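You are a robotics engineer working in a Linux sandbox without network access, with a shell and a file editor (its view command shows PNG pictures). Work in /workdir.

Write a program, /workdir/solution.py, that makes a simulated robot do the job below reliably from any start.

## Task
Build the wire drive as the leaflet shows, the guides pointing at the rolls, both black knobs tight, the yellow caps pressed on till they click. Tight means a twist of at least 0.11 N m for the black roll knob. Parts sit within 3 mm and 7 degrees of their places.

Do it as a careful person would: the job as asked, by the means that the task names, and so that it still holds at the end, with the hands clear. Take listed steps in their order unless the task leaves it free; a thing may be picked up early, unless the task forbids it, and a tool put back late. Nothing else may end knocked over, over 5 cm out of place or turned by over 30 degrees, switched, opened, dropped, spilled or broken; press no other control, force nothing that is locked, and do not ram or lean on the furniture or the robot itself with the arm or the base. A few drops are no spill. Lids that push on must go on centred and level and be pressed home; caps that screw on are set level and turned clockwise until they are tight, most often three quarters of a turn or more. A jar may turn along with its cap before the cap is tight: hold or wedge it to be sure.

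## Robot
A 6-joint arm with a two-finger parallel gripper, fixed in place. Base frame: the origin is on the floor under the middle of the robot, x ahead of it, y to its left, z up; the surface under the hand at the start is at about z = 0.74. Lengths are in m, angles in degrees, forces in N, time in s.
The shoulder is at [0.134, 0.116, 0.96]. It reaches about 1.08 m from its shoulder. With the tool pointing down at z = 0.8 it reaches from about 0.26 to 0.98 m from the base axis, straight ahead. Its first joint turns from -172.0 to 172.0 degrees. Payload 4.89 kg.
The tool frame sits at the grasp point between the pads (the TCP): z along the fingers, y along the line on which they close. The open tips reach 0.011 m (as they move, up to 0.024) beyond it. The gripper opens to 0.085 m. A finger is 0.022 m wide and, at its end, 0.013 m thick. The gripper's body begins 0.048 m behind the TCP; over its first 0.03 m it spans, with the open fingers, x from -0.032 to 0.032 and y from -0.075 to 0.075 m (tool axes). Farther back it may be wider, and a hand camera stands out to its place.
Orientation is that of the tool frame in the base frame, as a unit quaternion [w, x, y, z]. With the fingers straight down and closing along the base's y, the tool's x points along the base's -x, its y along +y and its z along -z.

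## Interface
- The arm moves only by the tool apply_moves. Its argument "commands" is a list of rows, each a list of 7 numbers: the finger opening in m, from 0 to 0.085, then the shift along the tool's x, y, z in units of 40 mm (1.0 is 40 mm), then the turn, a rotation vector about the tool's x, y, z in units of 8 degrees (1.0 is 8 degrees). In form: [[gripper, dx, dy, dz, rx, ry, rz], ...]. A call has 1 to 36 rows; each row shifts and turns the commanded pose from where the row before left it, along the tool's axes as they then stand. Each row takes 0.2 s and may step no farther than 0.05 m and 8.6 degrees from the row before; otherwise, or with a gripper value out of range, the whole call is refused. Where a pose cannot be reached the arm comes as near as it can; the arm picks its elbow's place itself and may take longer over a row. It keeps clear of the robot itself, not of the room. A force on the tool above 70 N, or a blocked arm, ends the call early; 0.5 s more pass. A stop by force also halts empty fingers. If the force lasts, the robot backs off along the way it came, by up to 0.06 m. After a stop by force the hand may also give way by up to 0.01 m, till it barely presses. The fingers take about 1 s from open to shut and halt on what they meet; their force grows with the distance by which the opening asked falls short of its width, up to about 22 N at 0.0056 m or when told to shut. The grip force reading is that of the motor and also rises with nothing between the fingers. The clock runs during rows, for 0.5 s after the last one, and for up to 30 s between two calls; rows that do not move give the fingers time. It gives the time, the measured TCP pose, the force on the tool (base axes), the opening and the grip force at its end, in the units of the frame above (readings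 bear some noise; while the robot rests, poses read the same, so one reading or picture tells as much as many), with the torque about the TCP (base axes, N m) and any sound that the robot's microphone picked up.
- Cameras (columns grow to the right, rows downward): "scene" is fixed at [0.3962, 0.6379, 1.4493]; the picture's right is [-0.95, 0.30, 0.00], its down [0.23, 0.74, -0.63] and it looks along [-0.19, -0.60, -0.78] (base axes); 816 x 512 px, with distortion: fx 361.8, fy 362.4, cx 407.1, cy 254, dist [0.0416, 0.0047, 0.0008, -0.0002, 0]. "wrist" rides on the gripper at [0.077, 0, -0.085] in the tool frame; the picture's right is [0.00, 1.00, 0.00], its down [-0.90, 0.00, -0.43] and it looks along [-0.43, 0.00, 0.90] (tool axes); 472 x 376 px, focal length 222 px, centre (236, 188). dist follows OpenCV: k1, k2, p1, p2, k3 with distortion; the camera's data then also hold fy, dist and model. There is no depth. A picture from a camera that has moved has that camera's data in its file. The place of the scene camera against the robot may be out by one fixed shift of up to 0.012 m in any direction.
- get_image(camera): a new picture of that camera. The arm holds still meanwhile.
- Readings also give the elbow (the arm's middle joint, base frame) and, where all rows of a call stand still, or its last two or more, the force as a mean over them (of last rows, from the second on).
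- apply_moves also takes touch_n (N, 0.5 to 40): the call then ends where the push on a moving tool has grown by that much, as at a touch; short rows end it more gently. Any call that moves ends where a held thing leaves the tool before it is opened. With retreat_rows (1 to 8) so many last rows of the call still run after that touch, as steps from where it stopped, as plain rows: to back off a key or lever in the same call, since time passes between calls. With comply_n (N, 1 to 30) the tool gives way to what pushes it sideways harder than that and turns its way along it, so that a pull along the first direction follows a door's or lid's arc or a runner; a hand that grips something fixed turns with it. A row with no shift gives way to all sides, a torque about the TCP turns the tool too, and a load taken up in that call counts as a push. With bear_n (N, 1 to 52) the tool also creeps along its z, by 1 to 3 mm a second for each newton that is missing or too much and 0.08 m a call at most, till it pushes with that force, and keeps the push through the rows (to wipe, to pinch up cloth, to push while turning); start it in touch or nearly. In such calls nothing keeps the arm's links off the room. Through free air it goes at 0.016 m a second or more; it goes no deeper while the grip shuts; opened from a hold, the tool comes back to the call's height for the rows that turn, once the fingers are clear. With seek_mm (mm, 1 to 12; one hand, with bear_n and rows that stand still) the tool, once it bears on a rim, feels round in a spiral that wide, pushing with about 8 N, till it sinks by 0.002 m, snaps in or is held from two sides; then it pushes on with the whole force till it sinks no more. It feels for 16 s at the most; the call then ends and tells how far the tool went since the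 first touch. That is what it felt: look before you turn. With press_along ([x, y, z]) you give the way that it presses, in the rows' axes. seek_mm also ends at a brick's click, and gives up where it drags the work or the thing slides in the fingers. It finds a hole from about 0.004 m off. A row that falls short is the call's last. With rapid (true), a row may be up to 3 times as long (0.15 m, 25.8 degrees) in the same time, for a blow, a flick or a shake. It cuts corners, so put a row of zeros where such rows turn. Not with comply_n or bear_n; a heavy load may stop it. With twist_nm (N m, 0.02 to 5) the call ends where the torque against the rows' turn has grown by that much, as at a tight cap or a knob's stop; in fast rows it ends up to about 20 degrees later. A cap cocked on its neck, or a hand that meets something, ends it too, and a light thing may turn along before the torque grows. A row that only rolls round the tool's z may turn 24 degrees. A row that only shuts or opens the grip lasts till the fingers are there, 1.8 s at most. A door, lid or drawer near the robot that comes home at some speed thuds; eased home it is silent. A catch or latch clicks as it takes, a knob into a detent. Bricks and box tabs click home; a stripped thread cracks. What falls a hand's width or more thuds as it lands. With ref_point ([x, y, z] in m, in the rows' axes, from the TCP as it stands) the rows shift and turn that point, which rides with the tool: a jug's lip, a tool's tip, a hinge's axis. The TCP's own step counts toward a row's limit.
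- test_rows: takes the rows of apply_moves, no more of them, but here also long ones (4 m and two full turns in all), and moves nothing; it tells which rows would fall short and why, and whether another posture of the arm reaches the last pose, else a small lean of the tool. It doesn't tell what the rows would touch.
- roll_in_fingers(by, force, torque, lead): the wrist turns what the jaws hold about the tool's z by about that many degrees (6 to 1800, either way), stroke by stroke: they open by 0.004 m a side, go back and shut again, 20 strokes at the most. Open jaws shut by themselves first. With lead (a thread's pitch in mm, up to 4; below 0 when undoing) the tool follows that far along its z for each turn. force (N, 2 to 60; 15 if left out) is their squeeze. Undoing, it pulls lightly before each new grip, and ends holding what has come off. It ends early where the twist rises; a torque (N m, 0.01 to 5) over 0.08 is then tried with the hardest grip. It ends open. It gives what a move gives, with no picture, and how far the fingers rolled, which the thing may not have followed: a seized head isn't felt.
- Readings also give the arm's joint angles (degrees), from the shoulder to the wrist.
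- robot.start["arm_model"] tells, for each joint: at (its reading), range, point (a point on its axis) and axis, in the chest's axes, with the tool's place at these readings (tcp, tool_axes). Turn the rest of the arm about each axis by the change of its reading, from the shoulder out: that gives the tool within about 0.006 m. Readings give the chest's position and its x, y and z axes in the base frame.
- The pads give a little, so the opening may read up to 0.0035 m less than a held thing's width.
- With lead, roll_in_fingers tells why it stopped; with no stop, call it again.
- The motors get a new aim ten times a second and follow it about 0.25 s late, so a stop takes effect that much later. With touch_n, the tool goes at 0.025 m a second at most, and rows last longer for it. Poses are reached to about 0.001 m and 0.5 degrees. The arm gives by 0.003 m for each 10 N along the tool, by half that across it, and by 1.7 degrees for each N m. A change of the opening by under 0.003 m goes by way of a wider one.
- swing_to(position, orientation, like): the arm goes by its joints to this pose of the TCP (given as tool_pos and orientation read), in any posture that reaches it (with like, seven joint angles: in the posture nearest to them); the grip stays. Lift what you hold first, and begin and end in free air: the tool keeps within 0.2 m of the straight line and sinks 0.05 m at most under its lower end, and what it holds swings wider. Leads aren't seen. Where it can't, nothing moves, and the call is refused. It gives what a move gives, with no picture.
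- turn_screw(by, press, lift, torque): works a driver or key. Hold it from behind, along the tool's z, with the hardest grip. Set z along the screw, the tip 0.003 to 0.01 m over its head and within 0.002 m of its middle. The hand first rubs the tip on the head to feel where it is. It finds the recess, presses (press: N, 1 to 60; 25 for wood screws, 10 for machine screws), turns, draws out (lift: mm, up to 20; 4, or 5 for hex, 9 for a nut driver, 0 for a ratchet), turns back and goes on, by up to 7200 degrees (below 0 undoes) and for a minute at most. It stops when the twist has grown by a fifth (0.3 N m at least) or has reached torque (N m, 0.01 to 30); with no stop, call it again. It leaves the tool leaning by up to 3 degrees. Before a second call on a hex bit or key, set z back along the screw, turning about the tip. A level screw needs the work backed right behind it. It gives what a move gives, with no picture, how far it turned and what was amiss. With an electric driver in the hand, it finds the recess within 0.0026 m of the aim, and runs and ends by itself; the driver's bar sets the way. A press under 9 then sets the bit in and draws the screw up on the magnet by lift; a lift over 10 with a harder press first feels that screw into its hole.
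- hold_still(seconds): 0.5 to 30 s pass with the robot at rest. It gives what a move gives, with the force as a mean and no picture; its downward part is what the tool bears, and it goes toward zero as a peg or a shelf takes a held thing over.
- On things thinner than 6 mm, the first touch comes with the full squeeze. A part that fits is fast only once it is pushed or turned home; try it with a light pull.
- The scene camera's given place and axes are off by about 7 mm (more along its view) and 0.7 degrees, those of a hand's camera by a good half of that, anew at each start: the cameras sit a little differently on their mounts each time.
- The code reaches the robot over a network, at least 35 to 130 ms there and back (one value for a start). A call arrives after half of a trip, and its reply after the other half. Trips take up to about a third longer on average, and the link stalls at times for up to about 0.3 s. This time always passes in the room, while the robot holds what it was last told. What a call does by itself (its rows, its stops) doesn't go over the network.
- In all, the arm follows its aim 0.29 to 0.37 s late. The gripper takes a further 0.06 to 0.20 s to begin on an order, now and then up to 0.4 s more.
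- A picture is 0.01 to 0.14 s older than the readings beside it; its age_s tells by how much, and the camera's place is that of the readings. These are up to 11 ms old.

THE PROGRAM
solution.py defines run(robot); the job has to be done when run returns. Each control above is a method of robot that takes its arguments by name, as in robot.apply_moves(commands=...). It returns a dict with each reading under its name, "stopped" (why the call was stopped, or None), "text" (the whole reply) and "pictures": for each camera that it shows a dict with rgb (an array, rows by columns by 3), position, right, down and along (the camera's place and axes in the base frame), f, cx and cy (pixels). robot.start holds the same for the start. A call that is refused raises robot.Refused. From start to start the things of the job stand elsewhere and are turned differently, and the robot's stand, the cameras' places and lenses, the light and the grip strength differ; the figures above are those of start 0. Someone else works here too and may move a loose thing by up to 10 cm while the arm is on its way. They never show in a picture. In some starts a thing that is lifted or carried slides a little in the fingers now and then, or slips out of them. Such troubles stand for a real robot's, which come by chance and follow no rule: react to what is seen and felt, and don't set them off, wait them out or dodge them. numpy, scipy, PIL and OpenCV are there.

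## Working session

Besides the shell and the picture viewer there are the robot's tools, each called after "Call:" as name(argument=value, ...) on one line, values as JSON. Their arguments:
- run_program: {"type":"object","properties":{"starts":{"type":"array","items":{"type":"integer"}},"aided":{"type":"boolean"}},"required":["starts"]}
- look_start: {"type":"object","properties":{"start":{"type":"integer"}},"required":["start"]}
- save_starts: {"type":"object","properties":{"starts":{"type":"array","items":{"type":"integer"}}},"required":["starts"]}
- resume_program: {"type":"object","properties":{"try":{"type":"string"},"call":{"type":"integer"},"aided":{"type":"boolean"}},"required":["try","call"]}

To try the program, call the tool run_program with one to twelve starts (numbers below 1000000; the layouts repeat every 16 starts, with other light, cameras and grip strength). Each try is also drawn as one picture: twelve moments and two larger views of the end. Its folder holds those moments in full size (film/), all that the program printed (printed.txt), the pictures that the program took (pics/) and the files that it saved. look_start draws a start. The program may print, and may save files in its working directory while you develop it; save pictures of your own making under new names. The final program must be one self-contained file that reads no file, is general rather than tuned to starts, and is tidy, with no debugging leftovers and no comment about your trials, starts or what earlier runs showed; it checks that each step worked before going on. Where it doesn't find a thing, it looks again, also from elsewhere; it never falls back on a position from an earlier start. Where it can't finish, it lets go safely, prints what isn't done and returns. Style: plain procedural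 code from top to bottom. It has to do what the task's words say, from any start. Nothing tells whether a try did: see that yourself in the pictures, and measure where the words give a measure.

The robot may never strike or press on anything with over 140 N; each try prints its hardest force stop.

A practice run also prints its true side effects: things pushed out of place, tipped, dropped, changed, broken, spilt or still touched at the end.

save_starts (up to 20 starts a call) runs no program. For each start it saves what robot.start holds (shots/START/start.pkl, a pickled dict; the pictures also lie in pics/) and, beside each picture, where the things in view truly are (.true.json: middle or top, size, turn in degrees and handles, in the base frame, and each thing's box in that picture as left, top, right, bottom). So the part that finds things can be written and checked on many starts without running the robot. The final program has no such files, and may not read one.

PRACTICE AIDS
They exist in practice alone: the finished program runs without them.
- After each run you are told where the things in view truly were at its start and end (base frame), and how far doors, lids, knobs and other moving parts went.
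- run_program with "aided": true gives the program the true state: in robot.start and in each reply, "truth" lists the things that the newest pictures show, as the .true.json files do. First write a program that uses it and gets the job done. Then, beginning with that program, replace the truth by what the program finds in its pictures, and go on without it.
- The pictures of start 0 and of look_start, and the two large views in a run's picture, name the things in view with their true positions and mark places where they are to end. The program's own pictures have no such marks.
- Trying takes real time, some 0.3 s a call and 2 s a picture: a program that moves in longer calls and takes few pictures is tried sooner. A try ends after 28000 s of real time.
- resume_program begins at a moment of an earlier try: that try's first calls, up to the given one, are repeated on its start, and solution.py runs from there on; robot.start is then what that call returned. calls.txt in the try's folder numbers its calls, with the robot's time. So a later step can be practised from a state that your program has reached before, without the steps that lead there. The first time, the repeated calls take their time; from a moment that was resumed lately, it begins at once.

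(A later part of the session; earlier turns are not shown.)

```bash
cd /workdir; sed -n 1,560p solution.py
```

```text
"""Builds the four-roll wire drive in the order of its leaflet.

The wrist camera finds the drive and is calibrated on it. Each part is then found on the bench, gripped, measured
in the fingers, felt into its seat and checked. Shapes are given in mm, all else is in m, radians and N.
The drive's frame lies on its plate, midway between the roll studs: x to the torch, y away from the robot, z up.
"""
from collections import Counter
from contextlib import suppress
from functools import cache
from itertools import cycle, pairwise, product
from types import SimpleNamespace

import cv2
import numpy as np
from numpy.linalg import inv, norm
from scipy.ndimage import gaussian_filter
from scipy.spatial import ConvexHull
from scipy.spatial.transform import Rotation

DEG = np.pi / 180
UP = np.array([0.0, 0.0, 1.0])


# ---------------------------------------------------------------- poses

def pose(rotation, position):
    frame = np.eye(4)
    frame[:3, :3], frame[:3, 3] = rotation, position
    return frame


def nudge(x=0.0, y=0.0, z=0.0, rx=0.0, ry=0.0, rz=0.0):
    """A shift and a rotation vector as a pose."""
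    return pose(cv2.Rodrigues(np.array([rx, ry, rz], float))[0], [x, y, z])


def carry(frame, points):
    return np.asarray(points) @ frame[:3, :3].T + frame[:3, 3]


def apart(a, b):
    """The distance between two poses, seen from above."""
    return norm(a[:2, 3] - b[:2, 3])


def lattice(x, y, z):
    return np.stack(np.meshgrid(x, y, z), -1).reshape(-1, 3)


def wrap(angle):
    return (angle + np.pi) % (2 * np.pi) - np.pi


def yaw_of(frame):
    return np.arctan2(frame[1, 0], frame[0, 0])


def tool_pose(position, heading, tilt=0.0):
    """Fingers down, leaning by tilt toward the heading and closing across it; the camera rides behind them."""
    return nudge(*position, rz=heading) @ nudge(ry=np.pi - tilt)


def heading_of(tool):
    return np.arctan2(-tool[0, 1], tool[1, 1])


def tilt_of(tool):
    return np.arctan2(-tool[2, 0], -tool[2, 2])


# ---------------------------------------------------------------- shapes, each made of convex solids

def prism(outline, z0, z1):
    return np.array([[x, y, z] for z in (z0, z1) for x, y in outline], float)


def box(x0, x1, y0, y1, z0, z1):
    return prism([(x0, y0), (x1, y0), (x1, y1), (x0, y1)], z0, z1)


def post(x, y, *rings):
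    """An upright solid of revolution through rings of (height, radius)."""
    turns = np.arange(32) * np.pi / 16
    return np.array([[x + r * np.cos(a), y + r * np.sin(a), z] for z, r in rings for a in turns])


def bore(x, y, z, radius):
    """The mouth of a hole, as a thin disc."""
    return post(x, y, (z - 0.3, radius), (z + 0.02, radius))


def rod(*rings):
    """A solid of revolution about x."""
    return post(0, 0, *rings)[:, [2, 0, 1]]


def cradle(start, end, floor, top):
    """A U-shaped rest along x."""
    wall = prism([(10.3, 0), (5.4, 0), (5.4, top - 3), (7, top), (10.3, top)], start, end)[:, [2, 0, 1]]
    return [box(start, end, -10.2, 10.2, 0, floor), wall, wall * [1, -1, 1]]


def make_shape(*pieces):
    """Edges and face planes of pieces of (material, corners)."""
    ends, normals, planes = [], [], []
    solids = [corners / 1000 for _, corners in pieces]
    for solid in solids:
        hull = ConvexHull(solid)
        for a, (face, neighbours) in enumerate(zip(hull.simplices, hull.neighbors)):
            for k, b in enumerate(neighbours):
                if a < b and hull.equations[a, :3] @ hull.equations[b, :3] < 0.9999:
                    ends.append(solid[np.delete(face, k)])
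                    normals.append(hull.equations[[a, b], :3])
        planes.append(np.unique(hull.equations.round(6), axis=0))
    normals = np.array(normals)
    corners = np.vstack(solids)
    return SimpleNamespace(materials=[material for material, _ in pieces], solids=solids, planes=planes,
                           corners=corners, splits=np.cumsum([len(solid) for solid in solids])[:-1],
                           middle=(corners.min(0) + corners.max(0)) / 2, middles=[solid.mean(0) for solid in solids],
                           ends=np.array(ends), normals=normals, sharp=(normals[:, 0] * normals[:, 1]).sum(1) < 0.8)


def drive_shape():
    middle = [box(-110.4, 110.4, -47.8, 115, -7, 0), post(0, -21.2, (0, 3.85), (20.3, 3.85), (21.3, 2.9)),
              box(-11.2, 11.2, 26.1, 28.8, 0, 6.6), box(-5.2, 5.2, 8.2, 10.9, 0, 6.6)]
    half = [box(4.4, 89.5, 48.3, 75.3, 0, 9.7), box(8.5, 11.2, 15.4, 26.1, 0, 6.6),
            post(32, 0, (0, 4.8), (21.9, 4.8)), post(32, 0, (21.9, 2.7), (29.6, 2.7), (30.3, 2)),
            post(16, 64.2, (9.7, 3.9), (33.9, 3.9), (34.8, 3))]
    half += [solid + [0, 18.5, 0] for solid in cradle(76.2, 95.9, 10.5, 18.5)]
    half += [solid[:, [1, 0, 2]] + [70, 0, 0] for solid in cradle(84.7, 107.5, 12.6, 21.2)]
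    return make_shape(*[("steel", solid) for solid in middle + half + [solid * [-1, 1, 1] for solid in half]])


def guide_shape(material):
    return make_shape((material, rod((-28, 6.8), (-12.4, 6.8))), (material, rod((-12.4, 4.6), (8.4, 4.6))),
                      (material, rod((8.4, 6.8), (17, 6.8), (28, 1.9))))


def arm_shape(material, side):
    tab = [(7.9, -12.9), (30.1, -12.9), (21, -36.6), (11.2, -36.6), (7.9, -30)]
    pieces = [(material, post(0, 0, (0, 9.7), (15.5, 9.7))), ("steel", post(16, -29.7, (0.4, 14.2), (12, 14.2))),
              (material, box(7.9, 71.6, -12.9, 1.6, 0, 15.5)), (material, prism(tab, 13, 15.5)),
              ("hole", bore(0, 0, 15.5, 4.3)), ("steel", post(16, -29.7, (15.5, 4.3), (18, 4.3)))]
    return make_shape(*[(name, solid * [side, 1, 1]) for name, solid in pieces])


DRIVE = drive_shape()
DRIVE_HEIGHT = 0.072  # of its plate over the bench
STAND = make_shape(("blue", box(-76, 76, -61, 114, -72, -62)), ("steel", box(-54, 54, -42, 100, -62, -7)),
                   ("black", rod((-149, 26.5), (-54, 26.5)) + [0, 18, -38]))
SHAPES = {
    "block": make_shape(("brass", box(-8, 8, -6.9, 6.9, 0, 29)), ("black", post(0, 0, (29, 3.8), (31.8, 3.8)))),
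    "pinion": make_shape(("brass", post(0, 0, (0, 14), (10, 14))), ("brass", post(0, 0, (10, 8), (20.4, 8))),
                         ("hole", bore(0, 0, 20.4, 4.4))),
    "gear": make_shape(("black", post(0, 0, (0, 24.8), (9, 24.8))), ("black", post(0, 0, (9, 9), (21, 9))),
                       ("steel", bore(0, 0, 21, 8.95)), ("hole", bore(0, 0, 21.02, 5.3))),
    "roll": make_shape(("steel", post(0, 0, (0, 18.3), (11.5, 18.3))), ("hole", bore(0, 0, 11.5, 9.5))),
    "blue guide": guide_shape("blue"),
    "brass guide": guide_shape("brass"),
    "knob": make_shape(("black", post(0, 0, (0, 11.7), (8, 11.7))), ("black", post(0, 0, (8, 12.4), (17.3, 12.4)))),
    "red arm": arm_shape("red", -1),
    "green arm": arm_shape("green", 1),
    "tensioner": make_shape(("orange", rod((-28, 7.3), (-13.5, 7.3))), ("steel", rod((-13.5, 5), (10.8, 5))),
                            ("steel", rod((10.8, 7), (19.2, 7))), ("steel", rod((19.2, 3.3), (27.5, 3.3)))),
    "cap": make_shape(("yellow", post(0, 0, (0, 8), (11.5, 8)))),
    "dog hole": make_shape(("black", post(0, 0, (0, 9.5), (0.3, 9.5)))),
}
RODS = ("blue guide", "brass guide", "tensioner")
ARMS = ("red arm", "green arm")
PROUD = {"knob": 0.0066, "cap": 0.002}  # how high these rest over their seats till they are screwed or pressed home


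def tip_depth(opening):
    """How far the fingertips reach beyond the TCP; their links swing them outward as they shut."""
    return np.sqrt(0.0575 ** 2 - (opening / 2 - 0.0057) ** 2) - 0.033


def hand_solids(opening):
    """The pads, links and palm of the gripper in the tool's frame."""
    y, z = 500 * opening, 1000 * tip_depth(opening)
    sides = [(11, [(y, z), (y + 8, z), (y + 8, z - 38), (y, z - 38)]),
             (14, [(y + 6, z - 17), (y + 13, z - 17), (y + 33, z - 48), (y + 30, z - 58), (y + 1, z - 46)]),
             (20, [(y + 1, z - 40), (y + 14, z - 40), (y + 14, z - 52), (20, -80), (6, -75)]),
             (14, [(y + 33, z - 48), (y + 18, z - 52), (45, -90), (70, -90), (66, -62)])]
    finger = [prism(outline, -width, width)[:, [2, 0, 1]] for width, outline in sides]
    palm = [box(-21, 21, -22, 22, -80, -62), box(-38, 38, -42, 42, -100, -76)]
    return [solid / 1000 for solid in finger + [solid * [1, -1, 1] for solid in finger] + palm]


# ---------------------------------------------------------------- moving the arm

OPEN = 0.085
SHOULDER = np.array([0.06, 0.0, 0.96])
ARM_LENGTH = 0.817
ROLL_LIMIT = 172 * DEG


def swivel(point):
    """The first joint's angle with the wrist over this point."""
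    x, y, _ = point - SHOULDER
    return np.arctan2(y, x) - np.arcsin(0.134 / max(np.hypot(x, y), 0.2))


def wrist_joints(tool):
    """The middles of the wrist's two housings and of the forearm's end, with the tool in this pose."""
    wrist = tool[:3, 3] - 0.242 * tool[:3, 2]
    angle = swivel(wrist)
    side = np.array([-np.sin(angle), np.cos(angle), 0])
    link = np.cross(side, tool[:3, 2])
    link *= 0.1 / norm(link)
    return wrist, wrist + link, wrist + link - 0.134 * side


def reachable(tool, spare=0.012):
    """Whether the arm is long enough, with some to spare, and the wrist can roll that far."""
    outer, inner, forearm = wrist_joints(tool)
    rolls = (inner - outer) @ tool[:3, 0] > 0.1 * np.cos(ROLL_LIMIT)
    return rolls and 0.22 < norm(forearm - SHOULDER) < ARM_LENGTH - spare


def take_reading(job, reply):
    w, x, y, z = reply["orientation"]
    job.reply, job.clicked = reply, job.clicked or "snap" in reply["text"]
    job.at = pose(Rotation.from_quat([x, y, z, w]).as_matrix(), reply["tool_pos"] + job.bias)
    return reply


def send(job, poses, rest=0, **options):
    """Moves through poses that lie a row apart, then rests for some rows. Returns why it stopped, if it did."""
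    rows = []
    for target in poses:
        step = inv(job.aim) @ target
        turn = Rotation.from_matrix(step[:3, :3]).as_rotvec()
        rows.append([job.grip, *(step[:3, 3] / 0.04).tolist(), *(turn / (8 * DEG)).tolist()])
        job.aim = target
    rows += [[job.grip, 0, 0, 0, 0, 0, 0]] * rest
    for first in range(0, len(rows), 36):
        if take_reading(job, job.robot.apply_moves(commands=rows[first:first + 36], **options))["stopped"]:
            break
    if job.reply["stopped"] or "bear_n" in options or norm(job.at[:3, 3] - job.aim[:3, 3]) > 0.012:
        job.aim = job.at
    return job.reply["stopped"]


def path(start, end, step=0.045):
    """Poses along a straight line; the heading turns the way that the wrist's range allows."""
    a, b = start[:3, 3], end[:3, 3]
    roll_a, roll_b = wrap(heading_of(start) - swivel(a)), wrap(heading_of(end) - swivel(b))
    tilt_a, tilt_b = tilt_of(start), tilt_of(end)
    turn = abs(roll_b - roll_a + swivel(b) - swivel(a)) + abs(tilt_b - tilt_a)
    count = int(max(norm(b - a) / step, turn / (7 * DEG))) + 1
    while True:
        poses = [start]
        for s in np.arange(1, count + 1) / count:
            point = a + s * (b - a)
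            heading = swivel(point) + roll_a + s * (roll_b - roll_a)
            poses.append(tool_pose(point, heading, tilt_a + s * (tilt_b - tilt_a)))
        if all(np.trace(p[:3, :3].T @ q[:3, :3]) > 1 + 2 * np.cos(8.3 * DEG) for p, q in pairwise(poses)):
            return poses[1:]
        count += 1


def move(job, *targets, step=0.045, rest=0, **options):
    poses = [job.aim]
    for target in targets:
        poses += path(poses[-1], target, step)
    return send(job, poses[1:], rest, **options)


def settle(job, target, within=0.0006, tries=4):
    """Moves to a pose in free air and trims what the readings show to be amiss."""
    for _ in range(tries):
        if move(job, target, rest=2):
            return
        miss = inv(target) @ job.at
        turn = Rotation.from_matrix(miss[:3, :3]).as_rotvec()
        job.aim = target @ nudge(*miss[:3, 3] * 0.5, *turn * 0.5)
        if norm(job.at[:2, 3] - target[:2, 3]) < within and norm(turn) < 0.5 * DEG:
            return


def raised(tool, height):
    """The pose at no less than this height."""
    return nudge(z=max(height - tool[2, 3], 0)) @ tool


def drawn_in(tool):
    """The pose, moved toward the robot till it is within reach."""
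    inward = (SHOULDER - tool[:3, 3]) * [1, 1, 0]
    for distance in np.arange(0, 0.3, 0.005):
        nearer = nudge(*inward * distance / norm(inward)) @ tool
        if norm(wrist_joints(nearer)[2] - SHOULDER) < ARM_LENGTH - 0.004:
            return nearer
    return tool


def travel(job, target):
    """Goes up, across above everything on the bench, and down."""
    height, poses = job.bench + 0.155, [job.aim]
    for corner in (drawn_in(raised(job.aim, height)), drawn_in(raised(target, height)), target):
        if norm(corner - poses[-1]) > 1e-4:
            poses += [drawn_in(tool) for tool in path(poses[-1], corner, 0.04)]
    if stopped := move(job, *poses[1:], step=0.049, rest=2):
        raise RuntimeError("the arm was stopped on its way: " + stopped)


def set_grip(job, opening):
    job.grip = float(np.clip(opening, 0, OPEN))
    send(job, [], rest=3)


# ---------------------------------------------------------------- pictures and shapes in them

MOUNT = nudge(0.077, 0, -0.085, ry=-25.45 * DEG) @ nudge(rz=np.pi / 2)
TONES = np.float32([[1 / 3, 1, 0], [1 / 3, -1, -1], [1 / 3, 0, 1]])  # brightness, redness and blueness from log RGB
BURNT = 247


def camera_pose(shot):
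    axes = np.column_stack([shot["right"], shot["down"], shot["along"]])
    return pose(Rotation.from_matrix(axes).as_matrix(), shot["position"])


def project(picture, frame, points):
    """The pixels of points whose frame is given in the camera's."""
    seen = carry(frame, points)
    flat = seen[:, :2] / np.maximum(seen[:, 2:], 0.005)
    return flat * (1 + picture.bulge * (flat ** 2).sum(1, keepdims=True)) * picture.focal + picture.centre


def paint(canvas, pixels, value):
    outline = cv2.convexHull(np.clip(pixels * 16, -1e6, 1e6).round().astype(np.int32))
    cv2.fillConvexPoly(canvas, outline, value, shift=4)


def disc(radius):
    return cv2.getStructuringElement(cv2.MORPH_ELLIPSE, (2 * radius + 1, 2 * radius + 1))


def silhouette(picture, frame, solids, margin=0):
    """The pixels that solids take up, with a margin."""
    area = np.zeros(picture.covered.shape, np.uint8)
    for solid in solids:
        paint(area, project(picture, frame, solid), 1)
    return cv2.dilate(area, disc(margin)) > 0


def make_picture(shot):
    rgb = np.asarray(shot["rgb"], np.float32)
    return SimpleNamespace(rgb=rgb, given=camera_pose(shot), focal=shot["f"], bulge=shot.get("dist", [0])[0],
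                           centre=np.array([shot["cx"], shot["cy"]]) - 0.5, covered=np.zeros(rgb.shape[:2], bool),
                           depth=np.full(rgb.shape[:2], np.inf), before=None)


def wrist_picture(job, shot, opening):
    """A picture with the pose of the tool that took it and the pixels that the hand covers."""
    picture = make_picture(shot)
    picture.tool = picture.given @ inv(MOUNT)
    picture.camera, picture.wood, picture.sharpness = picture.given @ job.mount, job.wood, job.sharpness
    picture.covered = silhouette(picture, inv(MOUNT @ job.mount), hand_solids(opening), 2 if job.views else 11)
    return picture


def snap(job):
    """Takes a wrist picture. The camera's pose is the finer reading, so the tool's readings are tied to it."""
    picture = wrist_picture(job, job.robot.get_image(camera="wrist")["pictures"]["wrist"], job.reply["opening"])
    change = picture.tool[:3, 3] - job.at[:3, 3]
    job.bias = job.bias + change
    job.at, job.aim = nudge(*change) @ job.at, nudge(*change) @ job.aim
    return picture


def view_pose(job, target, heading, distance, slant=0.0, tilt=0.0):
    """The tool's pose with the camera at this distance from the target, looking at it slant off the vertical."""
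    ray = [np.sin(slant) * np.cos(heading), np.sin(slant) * np.sin(heading), -np.cos(slant)]
    tool = tool_pose(target - distance * np.array(ray), heading, tilt) @ nudge(*-MOUNT[:3, 3])
    return raised(tool, job.bench + 0.145)


def look_at(job, target, heading, distance, slant=0.0, tilt=0.0):
    """Takes a picture of the target, from farther inward and more aslant if the wanted pose is out of reach."""
    outward = np.arctan2(target[1], target[0] - SHOULDER[0])
    views = [view_pose(job, target, heading, distance, slant, tilt)]
    views += [view_pose(job, target, outward, distance, a * DEG, max(a - 10, 0) * DEG) for a in range(10, 55, 5)]
    travel(job, next((view for view in views if reachable(view)), drawn_in(views[-1])))
    return snap(job)


def in_view(picture, pixels, depths=None):
    """Which pixels are in the picture and not covered; with depths, also not behind what is known to stand there."""
    rows, columns = picture.covered.shape
    inside = ((pixels >= 3) & (pixels < [columns - 4, rows - 4])).all(1)
    x, y = pixels[inside].round().astype(int).T
    inside[inside] = ~picture.covered[y, x] & (depths is None or depths[inside] < picture.depth[y, x] + 0.0015)
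    return inside


def behind(shape, points, eye):
    """Which points the shape hides from the eye."""
    hidden = np.zeros(len(points), bool)
    rays = eye - points
    for planes in shape.planes:
        gap = points @ planes[:, :3].T + planes[:, 3] + 5e-5
        rate = rays @ planes[:, :3].T
        crossing = -gap / np.where(np.abs(rate) < 1e-12, 1e-12, rate)
        hidden |= np.where(rate >= 0, crossing, 1).min(1) > np.maximum(np.where(rate < 0, crossing, 0).max(1), 0)
    return hidden


def outline(picture, shape, frame):
    """Points on the shape's visible edges, with their pixels and the edges' normals in the picture."""
    eye = inv(frame)[:3, 3]
    facing = np.einsum("ijk,ik->ij", shape.normals, eye - shape.ends[:, 0]) > 0
    ends = shape.ends[(facing[:, 0] != facing[:, 1]) | (shape.sharp & facing[:, 0])]
    lengths = norm(ends[:, 1] - ends[:, 0], axis=1)
    marks = np.cumsum(lengths)
    spots = np.arange(0, marks[-1], max(marks[-1] / 1500, norm(eye) / picture.focal))
    edge = np.searchsorted(marks, spots)
    along = (ends[edge, 1] - ends[edge, 0]) / lengths[edge, None]
    points = ends[edge, 0] + along * (marks[edge] - spots)[:, None]
    pixels = project(picture, frame, points)
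    tangents = (project(picture, frame, points + 1e-5 * along) - pixels) * norm(eye) / picture.focal / 1e-5
    keep = in_view(picture, pixels, carry(frame, points)[:, 2]) & (norm(tangents, axis=1) > 0.3)
    keep[keep] = ~behind(shape, points[keep], eye)
    normals = tangents[keep, ::-1] * [1, -1]
    return points[keep], pixels[keep], normals / norm(normals, axis=1, keepdims=True)


def sample(image, pixels):
    return cv2.remap(image, pixels.astype(np.float32), None, cv2.INTER_CUBIC, borderMode=cv2.BORDER_REPLICATE)


def best_shift(picture, pixels, normals, reach):
    """The shift in the picture that lays an outline on the most contrast."""
    steps = np.arange(-reach, reach + 1)
    shifts = np.stack(np.meshgrid(steps, steps), -1).reshape(-1, 2)
    few = slice(None, None, len(pixels) // 400 + 1)
    spots, across = pixels[few, None] + shifts, 0.8 * normals[few, None]
    contrast = norm(sample(picture.rgb, spots + across) - sample(picture.rgb, spots - across), axis=2)
    return shifts[(contrast / (contrast + 30)).mean(0).argmax()]


def nearest_edges(picture, pixels, normals, spread):
    """For each pixel, the offset along its normal to the likeliest edge, and how clear that edge is (0 to 1)."""
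    steps = np.arange(-np.ceil(2.5 * spread) - 1, np.ceil(2.5 * spread) + 1.1, 0.5)
    lines = pixels[:, None] + steps[:, None] * normals[:, None]
    aside = 0.8 * normals[:, None, ::-1] * [1, -1]
    profile = (sample(picture.rgb, lines - aside) + sample(picture.rgb, lines) + sample(picture.rgb, lines + aside)) / 3
    slope = norm(profile[:, 2:] - profile[:, :-2], axis=2)
    left, middle, right = slope[:, :-2], slope[:, 1:-1], slope[:, 2:]
    peaks = (middle > left) & (middle >= right) & (middle > 4)
    offsets = steps[2:-2] + 0.25 * peaks * (left - right) / np.minimum(left - 2 * middle + right, -1e-6)
    clarity = peaks * middle / (middle + 25)
    best = np.arange(len(pixels)), (clarity * np.exp(-0.3 * (offsets / spread) ** 2)).argmax(1)
    return offsets[best], clarity[best]


def fit_edges(shape, pictures, frame_in, spreads, reach=0, first=None):
    """Finds the numbers x, each about as small as its spread, for which frame_in(picture, x) lays the shape's
    edges on those of the pictures. Returns them and the support: the share of the outline that is found,
    with allowance for a soft lens."""
    spreads = np.array(spreads, float)
    x = np.zeros(len(spreads)) if first is None else np.array(first, float)
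    support = 0.0
    for spread in (2, 1.5, 1, 0.7, 0.6, 0.5):
        slopes, gaps, clarities = [], [], []
        for picture in pictures:
            points, pixels, normals = outline(picture, shape, frame_in(picture, x))
            if len(points) < 10:
                continue
            shift = best_shift(picture, pixels, normals, reach) if reach else np.zeros(2)
            offsets, clarity = nearest_edges(picture, pixels + shift, normals, spread)
            moved = [project(picture, frame_in(picture, x + 1e-6 * unit), points) for unit in np.eye(len(x))]
            slopes.append(((np.array(moved) - pixels) * normals).sum(2).T * spreads / 1e-6)
            gaps.append(offsets + normals @ shift)
            clarities.append(clarity)
        if not slopes:
            return x, 0.0
        slopes, gaps, clarity = np.vstack(slopes), np.concatenate(gaps), np.concatenate(clarities)
        misses = np.zeros(len(gaps)) if reach else gaps
        for _ in range(6):
            weighted = slopes.T * clarity / (1 + 1.7 * (misses / spread) ** 2) ** 2
            change = np.linalg.solve(weighted @ slopes + np.eye(len(x)), weighted @ gaps - x / spreads)
            misses = gaps - slopes @ change
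        x, reach = x + change * spreads, 0
        support = np.mean(clarity * (np.abs(misses) < 0.7))
    return x, support / pictures[0].sharpness


# ---------------------------------------------------------------- finding the drive

PLATE_MIDDLE = np.array([0, 0.0336, 0])


def plate_guesses(picture, height, middle, span, cell):
    """Poses of the drive where the picture shows a grey rectangle of its plate's size amid wood, best first."""
    steps = np.arange(-span, span, cell)
    grid = np.stack(np.meshgrid(middle[0] + steps, middle[1] + steps, [height]), -1)[:, :, 0]
    frame = inv(picture.given)
    pixels = project(picture, frame, grid.reshape(-1, 3))
    seen = (in_view(picture, pixels) & (carry(frame, grid.reshape(-1, 3))[:, 2] > 0.05)).reshape(grid.shape[:2])
    rgb = np.maximum(sample(picture.rgb, np.clip(pixels, -9, 9999).reshape(*grid.shape[:2], 2)), 0) + 8
    warmth = np.log(rgb[..., 0] / rgb[..., 2])
    in_reach = np.abs(norm(grid[..., :2], axis=2) - 0.68) < 0.33
    warmth = np.clip(warmth - np.percentile(warmth[seen & in_reach], 70), -0.45, 0.1)
    layers = np.dstack([seen, seen * warmth, seen * warmth ** 2, seen * np.log(rgb[..., 1])]).astype(np.float32)
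    x, y = np.meshgrid(*2 * [np.arange(-round(0.17 / cell), round(0.17 / cell) + 1) * cell])
    scores, yaws = [], np.arange(0, 180, 4) * DEG
    for yaw in yaws:
        outside = np.maximum(np.abs(x * np.cos(yaw) + y * np.sin(yaw)) - 0.110,
                             np.abs(y * np.cos(yaw) - x * np.sin(yaw)) - 0.081)
        means = []
        for zone in (outside < 0, (outside < 0) & (outside > -0.015), (outside > 0) & (outside < 0.015)):
            sums = cv2.filter2D(layers, -1, np.float32(zone / zone.sum()), borderType=cv2.BORDER_CONSTANT)
            means.append(np.moveaxis(sums / np.maximum(sums[..., :1], 0.6), 2, 0))
        plate, rim, around = means
        unevenness = np.sqrt(np.maximum(plate[2] - plate[1] ** 2, 0))
        odd_brightness = np.maximum(np.abs(plate[3] - around[3] + 0.25) - 0.35, 0)
        score = around[1] - rim[1] - unevenness - odd_brightness
        scores.append(np.where(np.minimum(plate[0], around[0]) > 0.999, score, -1))
    scores = np.array(scores) - ~in_reach
    guesses = []
    while len(guesses) < 3 and scores.max() > 0.03:
        k, row, column = np.unravel_index(scores.argmax(), scores.shape)
        centre = grid[row, column]
        yaw = yaws[k] + np.pi * (centre[1] * np.cos(yaws[k]) < centre[0] * np.sin(yaws[k]))
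        guesses.append(nudge(*centre, rz=yaw) @ nudge(*-PLATE_MIDDLE))
        scores[:, norm(grid - centre, axis=2) < 0.15] = -1
    return guesses


def relit(rgb, shade):
    """The tones of pixels. A channel that is burnt out is given the value that it would have in this shade."""
    logs, tint = np.log(rgb + 10), np.float32([shade[1], 0, shade[2]])
    return np.where(rgb > BURNT, (logs - tint).max(-1, keepdims=True) + tint, logs) @ TONES


def wood_tones(drive, picture):
    """The tones of the bench beside the drive, in this light. If it is all burnt out, its tint is that of beech."""
    spots = lattice(np.r_[-0.4:-0.16:0.003, 0.16:0.4:0.003], np.r_[-0.08:0.24:0.003], -DRIVE_HEIGHT)
    pixels = project(picture, inv(picture.given) @ drive, spots)
    x, y = pixels[in_view(picture, pixels)].round().astype(int).T
    rgb = picture.rgb[y, x]
    telling = rgb[(rgb.max(1) <= BURNT) & (rgb.max(1) > 0.8 * np.median(rgb.max(1)))]
    tint = np.median(np.vstack([np.log(telling + 10) @ TONES] + 600 * [[0, 0.12, -0.21]]), axis=0)
    return np.float32([np.median(relit(rgb, tint)[:, 0]), *tint[1:]])


def measure_drive(job, guess):
    """Fits the drive's pose and the camera's mounting together, to views from several sides."""
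    centre = carry(guess, PLATE_MIDDLE)
    picture = look_at(job, centre, yaw_of(guess) + np.pi / 2, 0.3, 8 * DEG)
    guesses = plate_guesses(picture, centre[2], centre, 0.3, 0.003)
    if not guesses:
        return False
    drive, pictures, x = guesses[0], [picture], None

    def frame_in(picture, x):
        return inv(picture.given @ nudge(*x[4:])) @ drive @ nudge(*x[:3], rz=x[3])
```

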